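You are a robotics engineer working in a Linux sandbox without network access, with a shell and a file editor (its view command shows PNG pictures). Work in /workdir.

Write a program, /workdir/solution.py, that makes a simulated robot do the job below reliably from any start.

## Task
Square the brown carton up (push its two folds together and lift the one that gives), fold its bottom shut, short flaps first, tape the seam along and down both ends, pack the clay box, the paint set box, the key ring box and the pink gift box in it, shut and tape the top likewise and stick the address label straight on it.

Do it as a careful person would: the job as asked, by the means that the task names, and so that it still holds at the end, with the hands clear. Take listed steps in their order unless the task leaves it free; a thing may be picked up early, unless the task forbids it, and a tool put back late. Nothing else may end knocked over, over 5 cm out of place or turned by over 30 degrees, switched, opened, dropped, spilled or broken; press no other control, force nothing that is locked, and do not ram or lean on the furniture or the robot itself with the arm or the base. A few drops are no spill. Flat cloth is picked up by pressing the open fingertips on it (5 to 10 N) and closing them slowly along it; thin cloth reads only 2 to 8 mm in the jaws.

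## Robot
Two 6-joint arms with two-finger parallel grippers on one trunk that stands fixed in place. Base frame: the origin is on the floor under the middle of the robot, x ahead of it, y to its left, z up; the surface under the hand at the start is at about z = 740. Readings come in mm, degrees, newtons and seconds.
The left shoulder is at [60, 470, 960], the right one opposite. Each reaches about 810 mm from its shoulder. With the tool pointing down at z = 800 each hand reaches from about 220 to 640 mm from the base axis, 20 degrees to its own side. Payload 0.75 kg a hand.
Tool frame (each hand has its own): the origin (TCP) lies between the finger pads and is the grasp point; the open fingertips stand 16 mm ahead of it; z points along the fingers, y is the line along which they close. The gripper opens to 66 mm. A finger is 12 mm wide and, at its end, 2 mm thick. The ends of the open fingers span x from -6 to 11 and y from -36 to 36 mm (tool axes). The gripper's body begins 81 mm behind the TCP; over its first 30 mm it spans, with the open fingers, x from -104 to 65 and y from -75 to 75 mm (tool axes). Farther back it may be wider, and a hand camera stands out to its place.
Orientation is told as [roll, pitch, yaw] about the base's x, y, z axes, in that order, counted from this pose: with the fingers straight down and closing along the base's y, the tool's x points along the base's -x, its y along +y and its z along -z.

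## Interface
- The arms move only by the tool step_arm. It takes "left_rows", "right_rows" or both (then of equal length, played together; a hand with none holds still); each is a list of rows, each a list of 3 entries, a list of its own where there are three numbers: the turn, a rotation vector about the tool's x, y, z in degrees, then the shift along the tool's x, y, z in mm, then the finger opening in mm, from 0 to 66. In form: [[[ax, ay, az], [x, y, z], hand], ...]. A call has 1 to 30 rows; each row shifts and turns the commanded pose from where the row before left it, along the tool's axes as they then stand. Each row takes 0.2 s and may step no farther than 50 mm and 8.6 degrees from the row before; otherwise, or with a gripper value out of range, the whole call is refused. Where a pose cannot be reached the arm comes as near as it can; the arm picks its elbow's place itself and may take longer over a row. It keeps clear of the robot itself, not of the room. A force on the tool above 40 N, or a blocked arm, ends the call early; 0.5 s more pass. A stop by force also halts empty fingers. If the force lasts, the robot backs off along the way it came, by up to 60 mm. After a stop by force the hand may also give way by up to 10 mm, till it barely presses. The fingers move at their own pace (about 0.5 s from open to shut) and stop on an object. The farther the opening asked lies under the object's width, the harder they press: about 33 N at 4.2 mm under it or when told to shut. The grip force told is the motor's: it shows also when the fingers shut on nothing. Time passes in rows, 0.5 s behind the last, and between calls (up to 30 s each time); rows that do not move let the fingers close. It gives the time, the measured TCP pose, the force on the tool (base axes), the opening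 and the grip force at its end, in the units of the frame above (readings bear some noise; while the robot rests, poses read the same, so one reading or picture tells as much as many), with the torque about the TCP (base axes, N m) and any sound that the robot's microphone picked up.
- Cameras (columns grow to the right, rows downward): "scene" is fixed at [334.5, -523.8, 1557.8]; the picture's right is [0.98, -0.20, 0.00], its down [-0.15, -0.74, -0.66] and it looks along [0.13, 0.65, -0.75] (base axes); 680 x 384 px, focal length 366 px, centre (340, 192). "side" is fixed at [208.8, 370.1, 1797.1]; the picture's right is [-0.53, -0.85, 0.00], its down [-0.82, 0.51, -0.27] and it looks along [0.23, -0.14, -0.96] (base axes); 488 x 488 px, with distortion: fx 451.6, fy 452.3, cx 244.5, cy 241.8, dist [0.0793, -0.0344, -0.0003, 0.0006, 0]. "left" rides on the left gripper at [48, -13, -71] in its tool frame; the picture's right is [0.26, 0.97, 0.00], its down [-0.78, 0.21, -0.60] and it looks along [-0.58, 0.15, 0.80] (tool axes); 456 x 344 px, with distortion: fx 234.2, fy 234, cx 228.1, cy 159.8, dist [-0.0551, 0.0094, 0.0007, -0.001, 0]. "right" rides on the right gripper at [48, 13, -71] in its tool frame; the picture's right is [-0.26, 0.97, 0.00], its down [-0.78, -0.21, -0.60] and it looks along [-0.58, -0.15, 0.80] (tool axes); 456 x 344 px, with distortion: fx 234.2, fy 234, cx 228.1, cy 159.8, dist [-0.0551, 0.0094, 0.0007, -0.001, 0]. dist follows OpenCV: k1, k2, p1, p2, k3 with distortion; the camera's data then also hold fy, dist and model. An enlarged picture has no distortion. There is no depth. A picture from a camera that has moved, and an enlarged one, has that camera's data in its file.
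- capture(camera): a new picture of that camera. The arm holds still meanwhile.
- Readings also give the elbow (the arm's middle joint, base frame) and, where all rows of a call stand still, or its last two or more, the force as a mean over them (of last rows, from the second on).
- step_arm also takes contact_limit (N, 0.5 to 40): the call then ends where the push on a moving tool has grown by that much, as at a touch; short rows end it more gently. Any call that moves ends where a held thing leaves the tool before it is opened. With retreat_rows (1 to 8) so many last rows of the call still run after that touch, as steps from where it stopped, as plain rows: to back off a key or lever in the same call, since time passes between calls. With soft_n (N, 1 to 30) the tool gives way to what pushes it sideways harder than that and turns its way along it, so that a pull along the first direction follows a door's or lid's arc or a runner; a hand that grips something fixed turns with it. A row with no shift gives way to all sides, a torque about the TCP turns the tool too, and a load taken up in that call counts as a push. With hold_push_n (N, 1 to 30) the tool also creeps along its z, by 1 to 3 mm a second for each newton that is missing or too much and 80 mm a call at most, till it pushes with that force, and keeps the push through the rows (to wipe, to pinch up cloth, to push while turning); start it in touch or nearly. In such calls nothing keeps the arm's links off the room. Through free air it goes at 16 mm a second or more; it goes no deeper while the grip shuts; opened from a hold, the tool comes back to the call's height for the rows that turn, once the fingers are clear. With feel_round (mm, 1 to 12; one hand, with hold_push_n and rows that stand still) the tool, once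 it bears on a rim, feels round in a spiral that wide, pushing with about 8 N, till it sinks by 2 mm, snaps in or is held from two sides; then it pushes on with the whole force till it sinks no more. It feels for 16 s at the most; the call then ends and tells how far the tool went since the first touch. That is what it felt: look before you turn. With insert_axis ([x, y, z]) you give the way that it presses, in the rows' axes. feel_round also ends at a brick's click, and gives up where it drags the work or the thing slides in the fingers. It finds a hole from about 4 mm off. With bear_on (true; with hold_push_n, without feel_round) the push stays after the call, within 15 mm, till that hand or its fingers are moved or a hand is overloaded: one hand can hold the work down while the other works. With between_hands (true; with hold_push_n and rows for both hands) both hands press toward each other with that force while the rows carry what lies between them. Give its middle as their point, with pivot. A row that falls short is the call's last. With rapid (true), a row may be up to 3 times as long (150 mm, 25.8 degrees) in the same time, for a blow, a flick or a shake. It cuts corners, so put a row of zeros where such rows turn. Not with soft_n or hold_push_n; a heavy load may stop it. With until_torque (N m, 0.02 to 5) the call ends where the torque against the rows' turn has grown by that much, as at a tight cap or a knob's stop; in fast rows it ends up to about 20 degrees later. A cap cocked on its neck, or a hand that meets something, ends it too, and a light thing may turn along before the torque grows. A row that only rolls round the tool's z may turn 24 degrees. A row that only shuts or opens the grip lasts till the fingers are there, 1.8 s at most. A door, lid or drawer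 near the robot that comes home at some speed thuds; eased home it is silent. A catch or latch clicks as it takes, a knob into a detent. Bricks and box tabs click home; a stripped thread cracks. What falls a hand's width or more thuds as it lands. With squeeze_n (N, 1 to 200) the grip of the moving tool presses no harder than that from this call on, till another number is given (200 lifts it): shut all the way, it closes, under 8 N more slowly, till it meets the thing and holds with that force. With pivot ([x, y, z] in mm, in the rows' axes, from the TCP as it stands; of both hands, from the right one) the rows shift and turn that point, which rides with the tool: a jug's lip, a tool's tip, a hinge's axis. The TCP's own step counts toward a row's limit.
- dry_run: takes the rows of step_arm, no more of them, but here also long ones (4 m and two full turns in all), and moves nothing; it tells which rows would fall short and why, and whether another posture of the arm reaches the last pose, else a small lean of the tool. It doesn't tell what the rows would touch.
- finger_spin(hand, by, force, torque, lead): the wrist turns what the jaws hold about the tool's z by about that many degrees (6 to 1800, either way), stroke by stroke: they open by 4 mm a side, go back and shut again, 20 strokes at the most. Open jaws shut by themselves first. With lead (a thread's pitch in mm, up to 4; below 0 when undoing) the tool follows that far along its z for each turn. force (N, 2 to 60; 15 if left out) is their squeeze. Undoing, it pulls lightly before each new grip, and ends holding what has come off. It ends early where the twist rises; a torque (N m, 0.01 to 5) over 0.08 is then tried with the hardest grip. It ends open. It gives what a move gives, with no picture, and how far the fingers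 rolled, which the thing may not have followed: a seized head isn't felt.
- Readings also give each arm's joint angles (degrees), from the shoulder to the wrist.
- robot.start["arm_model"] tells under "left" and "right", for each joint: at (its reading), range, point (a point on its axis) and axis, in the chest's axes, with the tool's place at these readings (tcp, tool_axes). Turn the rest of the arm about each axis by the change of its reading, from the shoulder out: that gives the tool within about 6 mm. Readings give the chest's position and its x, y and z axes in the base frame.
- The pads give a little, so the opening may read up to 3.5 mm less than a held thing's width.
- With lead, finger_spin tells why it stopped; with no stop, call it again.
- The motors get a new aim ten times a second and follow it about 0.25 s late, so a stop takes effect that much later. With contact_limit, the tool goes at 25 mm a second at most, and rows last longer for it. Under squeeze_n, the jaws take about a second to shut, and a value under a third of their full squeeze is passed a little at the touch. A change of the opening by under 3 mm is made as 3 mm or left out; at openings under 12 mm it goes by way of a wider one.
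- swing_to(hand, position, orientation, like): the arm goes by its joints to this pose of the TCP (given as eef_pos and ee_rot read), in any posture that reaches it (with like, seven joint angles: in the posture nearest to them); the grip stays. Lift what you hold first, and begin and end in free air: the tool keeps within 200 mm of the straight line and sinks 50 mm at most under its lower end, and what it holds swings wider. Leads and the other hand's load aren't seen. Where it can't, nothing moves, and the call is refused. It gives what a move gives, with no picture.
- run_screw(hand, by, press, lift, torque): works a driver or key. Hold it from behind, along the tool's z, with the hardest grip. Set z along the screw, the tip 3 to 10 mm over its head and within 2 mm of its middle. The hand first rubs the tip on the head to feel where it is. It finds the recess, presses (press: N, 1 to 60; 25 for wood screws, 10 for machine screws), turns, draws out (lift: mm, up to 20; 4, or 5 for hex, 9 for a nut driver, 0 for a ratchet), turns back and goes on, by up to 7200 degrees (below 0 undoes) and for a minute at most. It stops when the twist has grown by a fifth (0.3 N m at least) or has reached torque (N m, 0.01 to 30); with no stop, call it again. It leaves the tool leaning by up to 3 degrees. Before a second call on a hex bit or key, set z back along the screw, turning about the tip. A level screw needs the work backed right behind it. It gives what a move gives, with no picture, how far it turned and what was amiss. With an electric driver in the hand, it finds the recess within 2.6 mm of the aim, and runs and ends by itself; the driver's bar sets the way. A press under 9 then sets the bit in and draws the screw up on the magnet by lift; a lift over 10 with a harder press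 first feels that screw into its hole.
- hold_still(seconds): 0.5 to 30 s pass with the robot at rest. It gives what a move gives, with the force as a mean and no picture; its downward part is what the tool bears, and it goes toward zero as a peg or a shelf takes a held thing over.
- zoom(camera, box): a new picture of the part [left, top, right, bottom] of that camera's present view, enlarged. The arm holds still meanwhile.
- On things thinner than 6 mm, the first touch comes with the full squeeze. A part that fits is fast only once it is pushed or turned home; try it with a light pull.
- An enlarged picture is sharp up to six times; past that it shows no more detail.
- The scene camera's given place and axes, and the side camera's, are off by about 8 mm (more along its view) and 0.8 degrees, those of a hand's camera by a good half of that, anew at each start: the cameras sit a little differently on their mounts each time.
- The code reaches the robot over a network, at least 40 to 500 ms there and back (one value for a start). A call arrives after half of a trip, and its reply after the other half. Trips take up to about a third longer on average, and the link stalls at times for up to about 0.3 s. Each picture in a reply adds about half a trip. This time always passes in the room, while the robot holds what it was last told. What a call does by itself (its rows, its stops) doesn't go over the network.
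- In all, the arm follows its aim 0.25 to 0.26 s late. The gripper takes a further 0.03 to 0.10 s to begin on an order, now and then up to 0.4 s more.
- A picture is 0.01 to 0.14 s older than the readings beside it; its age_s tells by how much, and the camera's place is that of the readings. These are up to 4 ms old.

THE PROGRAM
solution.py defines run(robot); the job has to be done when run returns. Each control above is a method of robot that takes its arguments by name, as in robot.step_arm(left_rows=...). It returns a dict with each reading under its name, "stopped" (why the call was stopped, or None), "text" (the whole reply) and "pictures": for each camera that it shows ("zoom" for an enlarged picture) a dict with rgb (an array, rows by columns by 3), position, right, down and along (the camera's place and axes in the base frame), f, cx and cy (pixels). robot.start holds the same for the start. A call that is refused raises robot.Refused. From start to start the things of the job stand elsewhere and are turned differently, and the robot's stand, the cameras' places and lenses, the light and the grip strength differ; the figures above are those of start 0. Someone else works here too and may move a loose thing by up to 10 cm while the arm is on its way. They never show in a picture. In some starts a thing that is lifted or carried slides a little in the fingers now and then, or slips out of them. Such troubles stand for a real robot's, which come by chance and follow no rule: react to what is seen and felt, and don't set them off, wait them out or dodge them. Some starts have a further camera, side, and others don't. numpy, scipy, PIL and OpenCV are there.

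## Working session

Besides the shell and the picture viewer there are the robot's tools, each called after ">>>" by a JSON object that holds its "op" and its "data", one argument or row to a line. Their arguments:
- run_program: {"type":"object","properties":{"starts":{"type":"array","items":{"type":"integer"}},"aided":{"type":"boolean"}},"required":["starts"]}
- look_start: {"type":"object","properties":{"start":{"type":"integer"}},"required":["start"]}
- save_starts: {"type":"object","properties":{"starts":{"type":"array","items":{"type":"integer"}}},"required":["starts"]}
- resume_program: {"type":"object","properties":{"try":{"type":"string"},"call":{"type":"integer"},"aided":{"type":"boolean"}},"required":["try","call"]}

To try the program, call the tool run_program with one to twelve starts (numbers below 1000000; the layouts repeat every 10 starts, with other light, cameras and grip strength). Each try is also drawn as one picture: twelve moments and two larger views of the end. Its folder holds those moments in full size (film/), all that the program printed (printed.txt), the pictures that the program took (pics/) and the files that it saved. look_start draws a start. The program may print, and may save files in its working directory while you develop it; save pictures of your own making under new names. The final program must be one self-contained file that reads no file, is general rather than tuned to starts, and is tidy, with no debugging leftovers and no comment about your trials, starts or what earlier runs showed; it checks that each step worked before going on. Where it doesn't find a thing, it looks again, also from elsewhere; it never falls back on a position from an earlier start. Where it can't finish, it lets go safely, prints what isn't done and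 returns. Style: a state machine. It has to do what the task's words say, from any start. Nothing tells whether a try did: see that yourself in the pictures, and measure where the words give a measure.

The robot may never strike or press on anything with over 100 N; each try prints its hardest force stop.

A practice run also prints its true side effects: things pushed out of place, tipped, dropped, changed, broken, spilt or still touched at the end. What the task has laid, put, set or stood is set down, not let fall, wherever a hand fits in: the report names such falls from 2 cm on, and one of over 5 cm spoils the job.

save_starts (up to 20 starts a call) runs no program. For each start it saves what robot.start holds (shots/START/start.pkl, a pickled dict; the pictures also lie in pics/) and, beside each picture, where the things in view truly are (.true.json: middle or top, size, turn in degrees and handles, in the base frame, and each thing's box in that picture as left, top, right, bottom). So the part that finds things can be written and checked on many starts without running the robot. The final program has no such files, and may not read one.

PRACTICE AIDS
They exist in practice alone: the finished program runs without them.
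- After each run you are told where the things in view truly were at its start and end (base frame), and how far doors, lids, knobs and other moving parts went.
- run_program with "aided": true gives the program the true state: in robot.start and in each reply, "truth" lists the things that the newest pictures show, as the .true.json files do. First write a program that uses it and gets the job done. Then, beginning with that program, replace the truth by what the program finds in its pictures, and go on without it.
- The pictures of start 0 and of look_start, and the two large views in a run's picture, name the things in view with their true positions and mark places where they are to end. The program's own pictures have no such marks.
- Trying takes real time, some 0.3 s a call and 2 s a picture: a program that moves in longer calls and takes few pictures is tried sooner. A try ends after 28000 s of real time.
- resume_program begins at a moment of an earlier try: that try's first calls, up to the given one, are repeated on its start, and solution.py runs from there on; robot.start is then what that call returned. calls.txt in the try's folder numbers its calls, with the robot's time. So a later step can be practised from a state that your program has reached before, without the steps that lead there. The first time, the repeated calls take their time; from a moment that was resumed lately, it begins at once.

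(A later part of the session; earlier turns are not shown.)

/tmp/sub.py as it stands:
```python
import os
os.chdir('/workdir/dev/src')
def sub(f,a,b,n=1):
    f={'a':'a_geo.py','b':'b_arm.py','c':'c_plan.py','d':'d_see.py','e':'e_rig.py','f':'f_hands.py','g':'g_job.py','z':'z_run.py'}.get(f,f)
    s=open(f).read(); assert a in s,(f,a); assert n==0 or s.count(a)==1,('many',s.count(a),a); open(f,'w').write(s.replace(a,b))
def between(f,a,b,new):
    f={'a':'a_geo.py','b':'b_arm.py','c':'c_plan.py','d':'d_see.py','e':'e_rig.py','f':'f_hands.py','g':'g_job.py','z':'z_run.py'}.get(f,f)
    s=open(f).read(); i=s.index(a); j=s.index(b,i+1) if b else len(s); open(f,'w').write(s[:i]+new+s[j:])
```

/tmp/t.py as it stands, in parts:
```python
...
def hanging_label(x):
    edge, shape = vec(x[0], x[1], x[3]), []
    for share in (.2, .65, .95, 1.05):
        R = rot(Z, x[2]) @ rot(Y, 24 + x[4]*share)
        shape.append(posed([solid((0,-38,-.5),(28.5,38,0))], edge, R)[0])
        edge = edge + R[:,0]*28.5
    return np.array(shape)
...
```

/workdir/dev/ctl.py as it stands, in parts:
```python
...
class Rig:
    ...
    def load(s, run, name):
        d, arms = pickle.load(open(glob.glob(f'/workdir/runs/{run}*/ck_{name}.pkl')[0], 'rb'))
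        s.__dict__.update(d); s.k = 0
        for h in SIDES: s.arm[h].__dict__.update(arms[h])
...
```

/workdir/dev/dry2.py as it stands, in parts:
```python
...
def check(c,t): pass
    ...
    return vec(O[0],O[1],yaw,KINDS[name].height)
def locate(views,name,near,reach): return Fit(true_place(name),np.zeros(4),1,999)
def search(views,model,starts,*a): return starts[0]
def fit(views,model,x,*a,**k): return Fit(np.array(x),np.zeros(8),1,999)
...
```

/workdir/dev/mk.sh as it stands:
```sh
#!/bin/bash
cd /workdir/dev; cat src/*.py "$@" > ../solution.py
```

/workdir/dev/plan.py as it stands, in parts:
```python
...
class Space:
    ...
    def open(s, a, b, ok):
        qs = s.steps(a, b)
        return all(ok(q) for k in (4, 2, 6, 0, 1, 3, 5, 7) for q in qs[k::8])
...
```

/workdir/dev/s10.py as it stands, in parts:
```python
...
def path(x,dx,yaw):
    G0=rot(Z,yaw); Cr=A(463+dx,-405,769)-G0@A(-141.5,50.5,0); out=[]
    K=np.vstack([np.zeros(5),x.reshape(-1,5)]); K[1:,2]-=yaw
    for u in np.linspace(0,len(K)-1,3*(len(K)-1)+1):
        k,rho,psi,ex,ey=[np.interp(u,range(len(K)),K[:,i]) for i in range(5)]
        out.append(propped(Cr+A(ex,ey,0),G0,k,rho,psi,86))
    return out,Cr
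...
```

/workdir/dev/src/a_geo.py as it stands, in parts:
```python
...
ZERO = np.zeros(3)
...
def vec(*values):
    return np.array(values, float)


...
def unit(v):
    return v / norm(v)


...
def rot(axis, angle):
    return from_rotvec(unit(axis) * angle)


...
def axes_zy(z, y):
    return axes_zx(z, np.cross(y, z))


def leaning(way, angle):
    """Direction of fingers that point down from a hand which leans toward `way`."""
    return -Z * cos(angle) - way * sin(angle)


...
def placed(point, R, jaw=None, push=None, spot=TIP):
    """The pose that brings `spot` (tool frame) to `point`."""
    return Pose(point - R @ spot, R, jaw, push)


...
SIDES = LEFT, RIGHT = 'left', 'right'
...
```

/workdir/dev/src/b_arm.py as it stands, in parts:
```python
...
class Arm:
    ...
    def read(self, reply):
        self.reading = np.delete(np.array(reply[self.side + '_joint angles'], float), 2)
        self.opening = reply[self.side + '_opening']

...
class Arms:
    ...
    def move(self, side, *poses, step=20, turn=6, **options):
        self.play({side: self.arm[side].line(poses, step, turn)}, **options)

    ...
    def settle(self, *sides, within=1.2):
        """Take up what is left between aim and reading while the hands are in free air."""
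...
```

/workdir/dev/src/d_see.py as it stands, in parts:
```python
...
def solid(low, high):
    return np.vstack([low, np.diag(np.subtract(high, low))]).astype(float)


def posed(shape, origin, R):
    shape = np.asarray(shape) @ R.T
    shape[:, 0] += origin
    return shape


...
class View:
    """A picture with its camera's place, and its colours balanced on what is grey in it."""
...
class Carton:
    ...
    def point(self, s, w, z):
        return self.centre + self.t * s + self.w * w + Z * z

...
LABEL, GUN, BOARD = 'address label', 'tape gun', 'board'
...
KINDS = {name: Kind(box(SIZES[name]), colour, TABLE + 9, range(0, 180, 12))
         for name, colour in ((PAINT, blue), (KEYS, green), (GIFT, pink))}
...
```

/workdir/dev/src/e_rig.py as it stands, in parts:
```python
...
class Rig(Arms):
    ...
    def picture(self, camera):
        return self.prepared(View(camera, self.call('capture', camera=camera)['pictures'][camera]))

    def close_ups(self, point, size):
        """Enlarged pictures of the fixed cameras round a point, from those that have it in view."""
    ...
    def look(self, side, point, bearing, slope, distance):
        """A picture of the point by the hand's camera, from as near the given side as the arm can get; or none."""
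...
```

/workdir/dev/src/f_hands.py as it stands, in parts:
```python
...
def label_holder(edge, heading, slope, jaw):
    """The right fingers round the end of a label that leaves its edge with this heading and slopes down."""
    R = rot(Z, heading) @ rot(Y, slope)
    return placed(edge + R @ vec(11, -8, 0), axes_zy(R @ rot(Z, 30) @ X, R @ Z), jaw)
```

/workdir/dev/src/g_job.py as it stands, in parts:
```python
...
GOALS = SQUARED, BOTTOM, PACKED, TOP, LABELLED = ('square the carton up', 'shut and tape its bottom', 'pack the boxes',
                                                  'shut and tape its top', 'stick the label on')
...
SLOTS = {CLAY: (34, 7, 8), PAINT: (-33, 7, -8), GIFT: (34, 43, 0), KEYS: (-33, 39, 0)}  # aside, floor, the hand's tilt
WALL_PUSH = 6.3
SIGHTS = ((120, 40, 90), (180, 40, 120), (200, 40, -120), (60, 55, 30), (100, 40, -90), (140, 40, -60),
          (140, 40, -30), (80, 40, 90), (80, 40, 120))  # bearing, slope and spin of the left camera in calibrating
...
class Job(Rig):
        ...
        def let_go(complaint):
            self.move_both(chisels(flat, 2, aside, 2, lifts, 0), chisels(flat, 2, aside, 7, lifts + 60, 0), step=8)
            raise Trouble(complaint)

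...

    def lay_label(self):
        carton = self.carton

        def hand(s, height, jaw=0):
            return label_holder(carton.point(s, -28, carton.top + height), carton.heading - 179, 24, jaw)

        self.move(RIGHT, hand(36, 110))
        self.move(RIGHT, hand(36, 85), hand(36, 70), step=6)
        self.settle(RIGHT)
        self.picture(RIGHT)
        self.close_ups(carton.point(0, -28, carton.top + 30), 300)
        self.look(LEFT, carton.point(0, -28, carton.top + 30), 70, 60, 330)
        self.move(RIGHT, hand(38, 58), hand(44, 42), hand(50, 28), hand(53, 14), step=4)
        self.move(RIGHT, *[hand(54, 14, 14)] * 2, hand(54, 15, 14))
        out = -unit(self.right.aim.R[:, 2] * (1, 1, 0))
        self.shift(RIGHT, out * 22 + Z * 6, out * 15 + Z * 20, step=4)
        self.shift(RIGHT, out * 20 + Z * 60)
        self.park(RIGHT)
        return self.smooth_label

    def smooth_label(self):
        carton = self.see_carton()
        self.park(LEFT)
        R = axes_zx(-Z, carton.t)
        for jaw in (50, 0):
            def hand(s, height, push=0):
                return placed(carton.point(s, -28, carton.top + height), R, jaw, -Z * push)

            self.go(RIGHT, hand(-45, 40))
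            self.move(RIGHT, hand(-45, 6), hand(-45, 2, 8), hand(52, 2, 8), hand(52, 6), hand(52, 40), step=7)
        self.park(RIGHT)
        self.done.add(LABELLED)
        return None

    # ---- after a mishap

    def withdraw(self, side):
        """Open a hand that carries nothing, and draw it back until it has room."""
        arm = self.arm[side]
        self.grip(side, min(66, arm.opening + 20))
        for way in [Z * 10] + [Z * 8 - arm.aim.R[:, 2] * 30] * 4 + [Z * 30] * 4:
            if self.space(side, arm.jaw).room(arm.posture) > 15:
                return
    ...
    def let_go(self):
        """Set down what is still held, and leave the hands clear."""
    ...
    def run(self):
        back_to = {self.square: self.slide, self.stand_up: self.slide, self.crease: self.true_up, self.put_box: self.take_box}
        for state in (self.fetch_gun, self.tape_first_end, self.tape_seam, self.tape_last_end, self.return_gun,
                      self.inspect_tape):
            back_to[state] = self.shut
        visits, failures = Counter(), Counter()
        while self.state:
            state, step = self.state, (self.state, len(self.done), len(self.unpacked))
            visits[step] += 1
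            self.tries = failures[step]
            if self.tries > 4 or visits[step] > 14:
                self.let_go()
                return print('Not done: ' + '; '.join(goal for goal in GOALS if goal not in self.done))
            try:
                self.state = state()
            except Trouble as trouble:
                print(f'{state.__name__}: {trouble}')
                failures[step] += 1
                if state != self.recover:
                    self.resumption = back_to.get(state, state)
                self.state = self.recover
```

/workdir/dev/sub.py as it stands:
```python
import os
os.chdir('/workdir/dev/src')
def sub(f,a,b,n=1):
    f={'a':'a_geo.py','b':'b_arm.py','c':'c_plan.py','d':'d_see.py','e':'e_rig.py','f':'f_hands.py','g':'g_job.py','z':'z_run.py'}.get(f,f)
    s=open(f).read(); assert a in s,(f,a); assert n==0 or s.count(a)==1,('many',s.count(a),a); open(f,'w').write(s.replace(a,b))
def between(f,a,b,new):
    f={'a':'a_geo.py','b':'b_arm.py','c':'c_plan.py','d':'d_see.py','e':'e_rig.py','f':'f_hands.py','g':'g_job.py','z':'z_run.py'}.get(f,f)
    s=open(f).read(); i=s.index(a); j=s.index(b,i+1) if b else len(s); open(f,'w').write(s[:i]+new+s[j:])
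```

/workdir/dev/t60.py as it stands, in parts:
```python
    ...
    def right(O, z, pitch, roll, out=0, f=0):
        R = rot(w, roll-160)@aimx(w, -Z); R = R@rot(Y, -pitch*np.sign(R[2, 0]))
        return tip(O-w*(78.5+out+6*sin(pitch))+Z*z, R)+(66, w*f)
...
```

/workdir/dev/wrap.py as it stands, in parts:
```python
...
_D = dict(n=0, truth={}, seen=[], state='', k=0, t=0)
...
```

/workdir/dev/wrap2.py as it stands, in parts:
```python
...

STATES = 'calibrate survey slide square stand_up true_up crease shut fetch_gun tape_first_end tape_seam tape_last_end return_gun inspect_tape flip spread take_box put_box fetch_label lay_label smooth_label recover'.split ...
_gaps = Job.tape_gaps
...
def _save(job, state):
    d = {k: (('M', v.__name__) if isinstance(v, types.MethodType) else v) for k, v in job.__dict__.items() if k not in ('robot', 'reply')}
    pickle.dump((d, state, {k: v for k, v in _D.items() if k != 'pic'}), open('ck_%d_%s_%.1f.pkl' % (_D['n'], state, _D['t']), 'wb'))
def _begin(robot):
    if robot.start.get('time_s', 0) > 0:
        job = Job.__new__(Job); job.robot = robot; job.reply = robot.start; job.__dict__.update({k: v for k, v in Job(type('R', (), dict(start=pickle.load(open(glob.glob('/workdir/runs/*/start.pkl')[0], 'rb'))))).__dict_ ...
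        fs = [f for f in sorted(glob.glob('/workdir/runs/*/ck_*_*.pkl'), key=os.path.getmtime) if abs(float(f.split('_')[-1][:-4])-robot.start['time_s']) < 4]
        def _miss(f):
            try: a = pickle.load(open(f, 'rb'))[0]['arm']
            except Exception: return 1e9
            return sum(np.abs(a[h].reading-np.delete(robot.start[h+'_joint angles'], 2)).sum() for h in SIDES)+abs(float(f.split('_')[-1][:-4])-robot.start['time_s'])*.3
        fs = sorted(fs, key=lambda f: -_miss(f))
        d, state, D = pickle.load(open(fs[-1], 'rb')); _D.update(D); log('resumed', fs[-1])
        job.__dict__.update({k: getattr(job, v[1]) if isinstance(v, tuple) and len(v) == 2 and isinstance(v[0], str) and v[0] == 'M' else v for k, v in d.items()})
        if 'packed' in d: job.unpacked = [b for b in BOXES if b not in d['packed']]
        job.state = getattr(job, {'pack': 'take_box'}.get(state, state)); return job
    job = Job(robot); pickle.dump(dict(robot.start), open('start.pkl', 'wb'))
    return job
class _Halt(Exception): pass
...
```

View /workdir/pics/m.png

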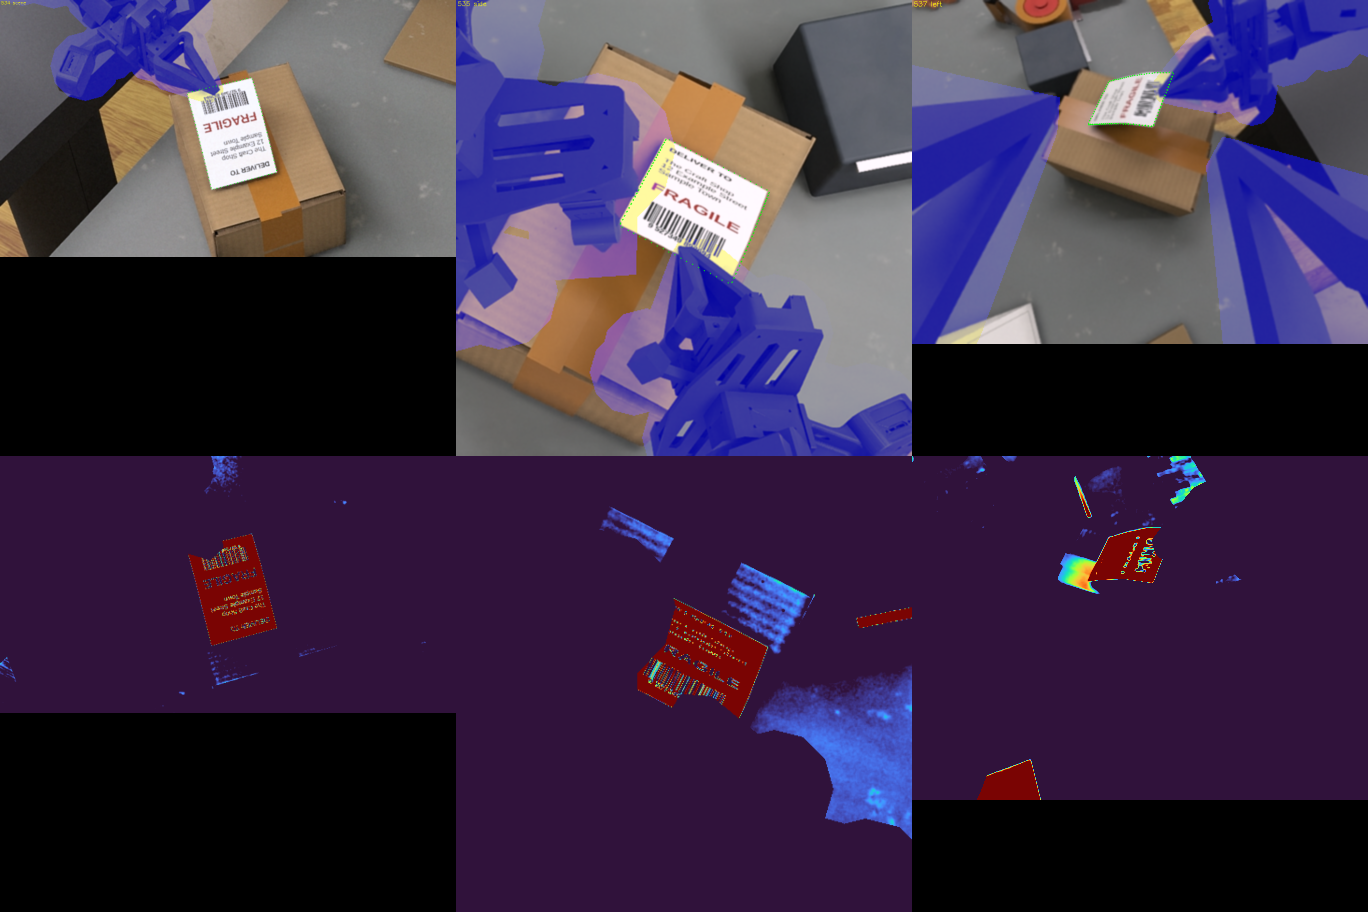

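```bash
cd /workdir/dev; cat > /tmp/e.py <<'EOF'
exec(open('/workdir/dev/sub.py').read())
sub('d','''def locate(views''','''def hanging_label(x):
    """x: the held edge's x and y, the heading, the held edge's height, and by how much the free end droops."""
    edge, shape = vec(x[0], x[1], x[3]), []
    for share in (.2, .65, .95, 1.05):
        R = rot(Z, x[2]) @ rot(Y, 24 + x[4] * share)
        shape.append(posed([solid((0, -38, -.5), (28.5, 38, 0))], edge, R)[0])
        edge = edge + R[:, 0] * 28.5
    return np.array(shape)


def locate(views''')
between('g',"    def lay_label(self):","    # ---- after a mishap",'''    def lay_label(self):
        """See how the label hangs, set its free edge on the carton, and lay the rest down after it."""
        carton = self.carton
        straight, shift, twist = carton.heading - 180, ZERO, 0

        def edge(s, height):
            return carton.point(s, LABEL_ASIDE, carton.top + height)

        def hand(s, height, jaw=0):
            return label_holder(edge(s, height) - shift, straight - twist, 24, jaw)

        self.move(RIGHT, hand(36, 110), hand(36, 95))
        self.settle(RIGHT)
        views = self.look(LEFT, edge(0, 60), 70, 60, 330) + self.close_ups(edge(0, 60), 300)
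        wanted = vec(*edge(36, 95)[:2], straight, carton.top + 95, 15)
        starts = [wanted + np.eye(5)[2] * turn for turn in range(-24, 25, 8)]
        result = fit(views, hanging_label, search(views, hanging_label, starts, white, 24, 4), (8, 8, 8, 4, 6), white, step=5)
        check(result.share > .4, 'the label is not in the hand')
        shift, twist = (result.x - wanted)[[0, 1, 3]], result.x[2] - straight
        self.move(RIGHT, hand(36, 72), step=6)
        self.settle(RIGHT)
        self.move(RIGHT, hand(38, 58), hand(44, 42), hand(50, 28), hand(53, 14), *[hand(54, 14, 14)] * 3, step=5)
        out = -unit(self.right.aim.R[:, 2] * (1, 1, 0))
        self.shift(RIGHT, out * 22 + Z * 6, out * 10 + Z * 20, step=6)
        return self.press_label

    def press_label(self):
        """Dab the label down from end to end; a stroke would drag the carton along."""
        carton = self.carton
        R = axes_zy(leaning(rot(Z, 30) @ carton.t, 32), Z)

        def hand(s, height, push=0):
            return placed(carton.point(s, LABEL_ASIDE, carton.top + height), R, 0, -Z * push)

        dabs = [hand(s, *stop) for s in np.linspace(46, -52, 7) for stop in ((9,), (1, 5), (1, 5), (9,))]
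        self.move(RIGHT, hand(55, 30), *dabs, hand(-30, 90), step=17, turn=7)
        views = [self.picture(LEFT)] + self.close_ups(carton.point(0, 0, carton.top), 300)
        wanted = vec(*carton.point(-3, LABEL_ASIDE, 0)[:2], carton.heading, carton.top)
        result = fit(views, KINDS[LABEL].at, wanted, (8, 8, 8, 2), white, step=5)
        if result.share > .5 and abs(result.x[2] - carton.heading) < 6:
            self.done.add(LABELLED)

''')
sub('g',"WALL_PUSH = 6.3\n","WALL_PUSH = 6.3  # with which the tape is rolled on to the end walls\nLABEL_ASIDE = -18  # from the seam\n")
between('g',"        visits, failures = Counter(), Counter()",None,'''        back_to[self.lay_label] = self.fetch_label
        visits, failures = Counter(), Counter()
        while self.state:
            state, step = self.state, (self.state, len(self.done), len(self.unpacked))
            visits[step] += 1
            self.tries = failures[step]
            if self.tries > 4 or visits[step] > 14:
                self.let_go()
                break
            try:
                self.state = state()
            except Trouble as trouble:
                print(f'{state.__name__}: {trouble}')
                failures[step] += 1
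                if state != self.recover:
                    self.resumption = back_to.get(state, state)
                self.state = self.recover
        undone = [goal for goal in GOALS if goal not in self.done]
        print('Not done: ' + '; '.join(undone) if undone else 'All done.')
''')
sub('../wrap2.py','smooth_label','press_label')
EOF
python /tmp/e.py && ./mk.sh wrap.py wrap2.py && for s in 0 5; do timeout 500 python dry2.py $s v | grep -E "label|calls|done|CRASH" & done; wait; timeout 500 python dry2.py 8 v | grep -E "label|calls|done|CRASH"; grep -E "FAILED|Trace" /tmp/dry/log.txt
```

```text
All done.
ended in press_label
  slide right q3 66 @1355 [430 -80 765]; q5 60 @1356 [404 -78 765]; joint 19 @1355 [430 -80 765]; room 39 address label@1356 [404 -78 765];
  square right q3 87 @1406 [380  21 890]; q5 33 @1398 [ 381 -135  761]; joint 36 @1398 [ 381 -130  769]; room 10 address label@1398 [ 381 -135  761]; other 179 @1406 [380  21 890];
  true_up right q3 62 @1448 [416 -74 983]; q5 59 @1453 [ 413  -78 1026]; joint 38 @1448 [416 -74 923]; room 131 address label@1448 [416 -74 923];
  crease right q3 49 @1475 [508 -84 939]; q5 29 @1475 [503 -89 942]; joint 22 @1469 [478 -22 823]; room 47 address label@1475 [506 -86 823];
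  shut right q3 99 @1488 [ 387 -106  979]; q5 27 @1488 [412 -74 856]; joint 43 @1488 [412 -74 856]; room 38 address label@1488 [412 -74 856]; other 42 @1498 [412 -74 856];
  fetch_gun right q3 80 @1564 [ 554 -254 1227]; q5 15 @1564 [ 538 -187 1267]; joint 4 @1555 [ 406 -422  762]; room 40 address label@1555 [ 406 -422  762]; other 143 @1564 [ 538 -187 1267];
  tape_first_end right q3 76 @1598 [ 672 -232  894]; q5 18 @1595 [ 550 -194 1192]; joint 17 @1598 [ 666 -227  884]; room 27 address label@1598 [ 655 -218  884]; other 118 @1599 [ 512 -146 1070];
  return_gun right q3 80 @1631 [ 554 -254 1227]; q5 15 @1628 [ 537 -196 1188]; joint 5 @1638 [ 404 -422  786]; room 43 address label@1634 [ 403 -418  772]; other 276 @1628 [ 310   34 1170]; wrist 1092 @1628 [ 307   37 1100];
  fetch_label right q3 146 @1768 [ 410 -266  820]; q5 30 @1772 [ 380 -266  930]; joint 23 @1766 [ 368 -266  853]; room 0 tape gun@1768 [ 405 -266  822]; other 305 @1772 [ 380 -266  930]; wrist 907 @1768 [ 410 -266  820];
  lay_label right q3 87 @1786 [369 -34 956]; q5 30 @1786 [ 379 -247  933]; joint 29 @1786 [ 379 -247  933]; room 14 room0@1798 [337 -34 871]; other 76 @1786 [369 -34 956]; wrist 931 @1796 [360 -27 860];
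  press_label right q3 72 @1810 [358 -10 889]; q5 50 @1810 [338 -29 887]; joint 27 @1810 [424 -64 949]; room 28 room0@1810 [334 -33 887]; other 99 @1810 [424 -64 949]; wrist 975 @1810 [334 -33 887];
0 calls 323 cpu 7
All done.
ended in press_label
  slide right q3 48 @1355 [480 -80 803]; q5 59 @1356 [398 -80 765]; joint 11 @1355 [480 -80 765]; room 40 address label@1355 [480 -80 765];
  square right q3 75 @1406 [430  21 890]; q5 35 @1398 [ 382 -139  761]; joint 31 @1406 [430  21 890]; room 23 address label@1398 [ 382 -139  761]; other 179 @1406 [430  21 890];
  true_up right q3 54 @1448 [446 -74 983]; q5 61 @1453 [ 444  -78 1026]; joint 34 @1448 [446 -74 923]; room 131 address label@1453 [447 -75 923];
  crease right q3 32 @1475 [538 -84 939]; q5 32 @1475 [533 -89 942]; joint 18 @1475 [538 -84 939]; room 47 address label@1475 [537 -86 823];
  shut right q3 92 @1488 [426 -96 974]; q5 30 @1488 [442 -74 858]; joint 39 @1488 [443 -74 856]; room 38 address label@1488 [443 -74 856]; other 42 @1498 [443 -74 856];
  fetch_gun right q3 71 @1563 [ 567 -463 1007]; q5 15 @1564 [ 538 -187 1267]; joint 5 @1555 [ 456 -422  762]; room 41 address label@1555 [ 456 -422  762]; other 125 @1564 [ 538 -187 1267];
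  tape_first_end right q3 64 @1598 [ 704 -234  894]; q5 17 @1595 [ 552 -193 1194]; joint 12 @1598 [ 696 -227  884]; room 18 address label@1598 [ 685 -218  884]; other 118 @1599 [ 543 -146 1070];
  return_gun right q3 71 @1631 [ 566 -467 1011]; q5 15 @1628 [ 537 -196 1188]; joint 6 @1634 [ 454 -422  766]; room 43 address label@1634 [ 453 -419  772]; other 282 @1628 [ 342   31 1170]; wrist 1094 @1628 [ 339   34 1101];
  fetch_label right q3 137 @1768 [ 460 -266  820]; q5 29 @1772 [ 430 -266  930]; joint 32 @1766 [ 418 -266  853]; room 0 tape gun@1768 [ 455 -266  822]; other 303 @1772 [ 430 -266  930];
  lay_label right q3 84 @1786 [399 -34 956]; q5 28 @1786 [ 427 -247  933]; joint 33 @1796 [391 -27 860]; room 42 room0@1798 [360 -36 886]; other 75 @1786 [399 -34 956]; wrist 931 @1796 [391 -27 860];
  press_label right q3 67 @1810 [388 -10 889]; q5 47 @1810 [368 -29 887]; joint 26 @1810 [454 -64 949]; room 50 room0@1810 [364 -33 887]; other 96 @1810 [454 -64 949]; wrist 975 @1810 [364 -33 887];
5 calls 323 cpu 8
All done.
ended in press_label
  slide right q3 78 @1355 [380 -80 780]; q5 52 @1356 [344 -87 765]; joint 25 @1355 [380 -80 765]; room 31 address label@1356 [344 -87 765];
  square right q3 87 @1406 [395   5 890]; q5 27 @1398 [ 336 -146  761]; joint 37 @1406 [395   5 890]; room 6 address label@1398 [ 336 -142  769]; other 179 @1406 [395   5 890];
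  true_up right q3 62 @1448 [416 -74 983]; q5 59 @1453 [ 413  -78 1026]; joint 38 @1448 [416 -74 923]; room 131 address label@1448 [416 -74 923];
  crease right q3 49 @1475 [508 -84 939]; q5 29 @1475 [503 -89 942]; joint 22 @1469 [478 -22 823]; room 49 address label@1472 [510 -89 823];
  shut right q3 99 @1488 [ 387 -106  979]; q5 27 @1488 [412 -74 856]; joint 43 @1488 [412 -74 856]; room 34 address label@1488 [412 -74 856]; other 42 @1498 [412 -74 856];
  fetch_gun right q3 80 @1564 [ 554 -254 1227]; q5 15 @1564 [ 538 -187 1267]; joint 6 @1555 [ 356 -422  762]; room 40 address label@1555 [ 356 -422  762]; other 143 @1564 [ 538 -187 1267];
  tape_first_end right q3 76 @1598 [ 672 -232  894]; q5 18 @1595 [ 550 -194 1192]; joint 17 @1598 [ 666 -227  884]; room 70 address label@1598 [ 655 -218  884]; other 118 @1599 [ 512 -146 1070];
  fetch_label right q3 155 @1768 [ 360 -266  820]; q5 31 @1772 [ 330 -266  930]; joint 16 @1766 [ 318 -266  853]; room 0 room0@1766 [ 322 -266  845]; other 314 @1772 [ 330 -266  930]; wrist 907 @1768 [ 360 -266  820];
  lay_label right q3 87 @1786 [369 -34 956]; q5 33 @1786 [ 333 -247  933]; joint 22 @1786 [ 333 -247  933]; room 14 room0@1798 [337 -34 871]; other 76 @1786 [369 -34 956]; wrist 931 @1796 [360 -27 860];
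  press_label right q3 72 @1810 [358 -10 889]; q5 50 @1810 [338 -29 887]; joint 27 @1810 [424 -64 949]; room 28 room0@1810 [334 -33 887]; other 99 @1810 [424 -64 949]; wrist 975 @1810 [334 -33 887];
8 calls 323 cpu 8
```

```bash
cd /workdir/dev; cat > /tmp/e.py <<'EOF'
exec(open('/workdir/dev/sub.py').read())
sub('../wrap2.py',"""for k, v in job.__dict__.items() if k not in ('robot', 'reply')}
    pickle""","""for k, v in job.__dict__.items() if k not in ('robot', 'reply', 'fixed')}
    pickle""")
sub('../wrap2.py',"""        if 'packed' in d:""","""        if 'fixed' not in d: job.fixed = {n: View(n, p) for n, p in pickle.load(open(_D['start'], 'rb'))['pictures'].items() if n not in SIDES}
        else: _D['start'] = sorted(glob.glob('/workdir/runs/*_' + os.path.dirname(fs[-1]).split('_')[-1] + '/start.pkl'))[-1]
        if 'packed' in d:""")
sub('../wrap2.py',"""open('start.pkl', 'wb'))
    return job""","""open('start.pkl', 'wb')); _D['start'] = os.path.abspath('start.pkl')
    return job""")
EOF
python /tmp/e.py && ./mk.sh wrap.py wrap2.py && timeout 500 python dry2.py 8 | tail -1
```

```text
8 calls 323 cpu 7
```

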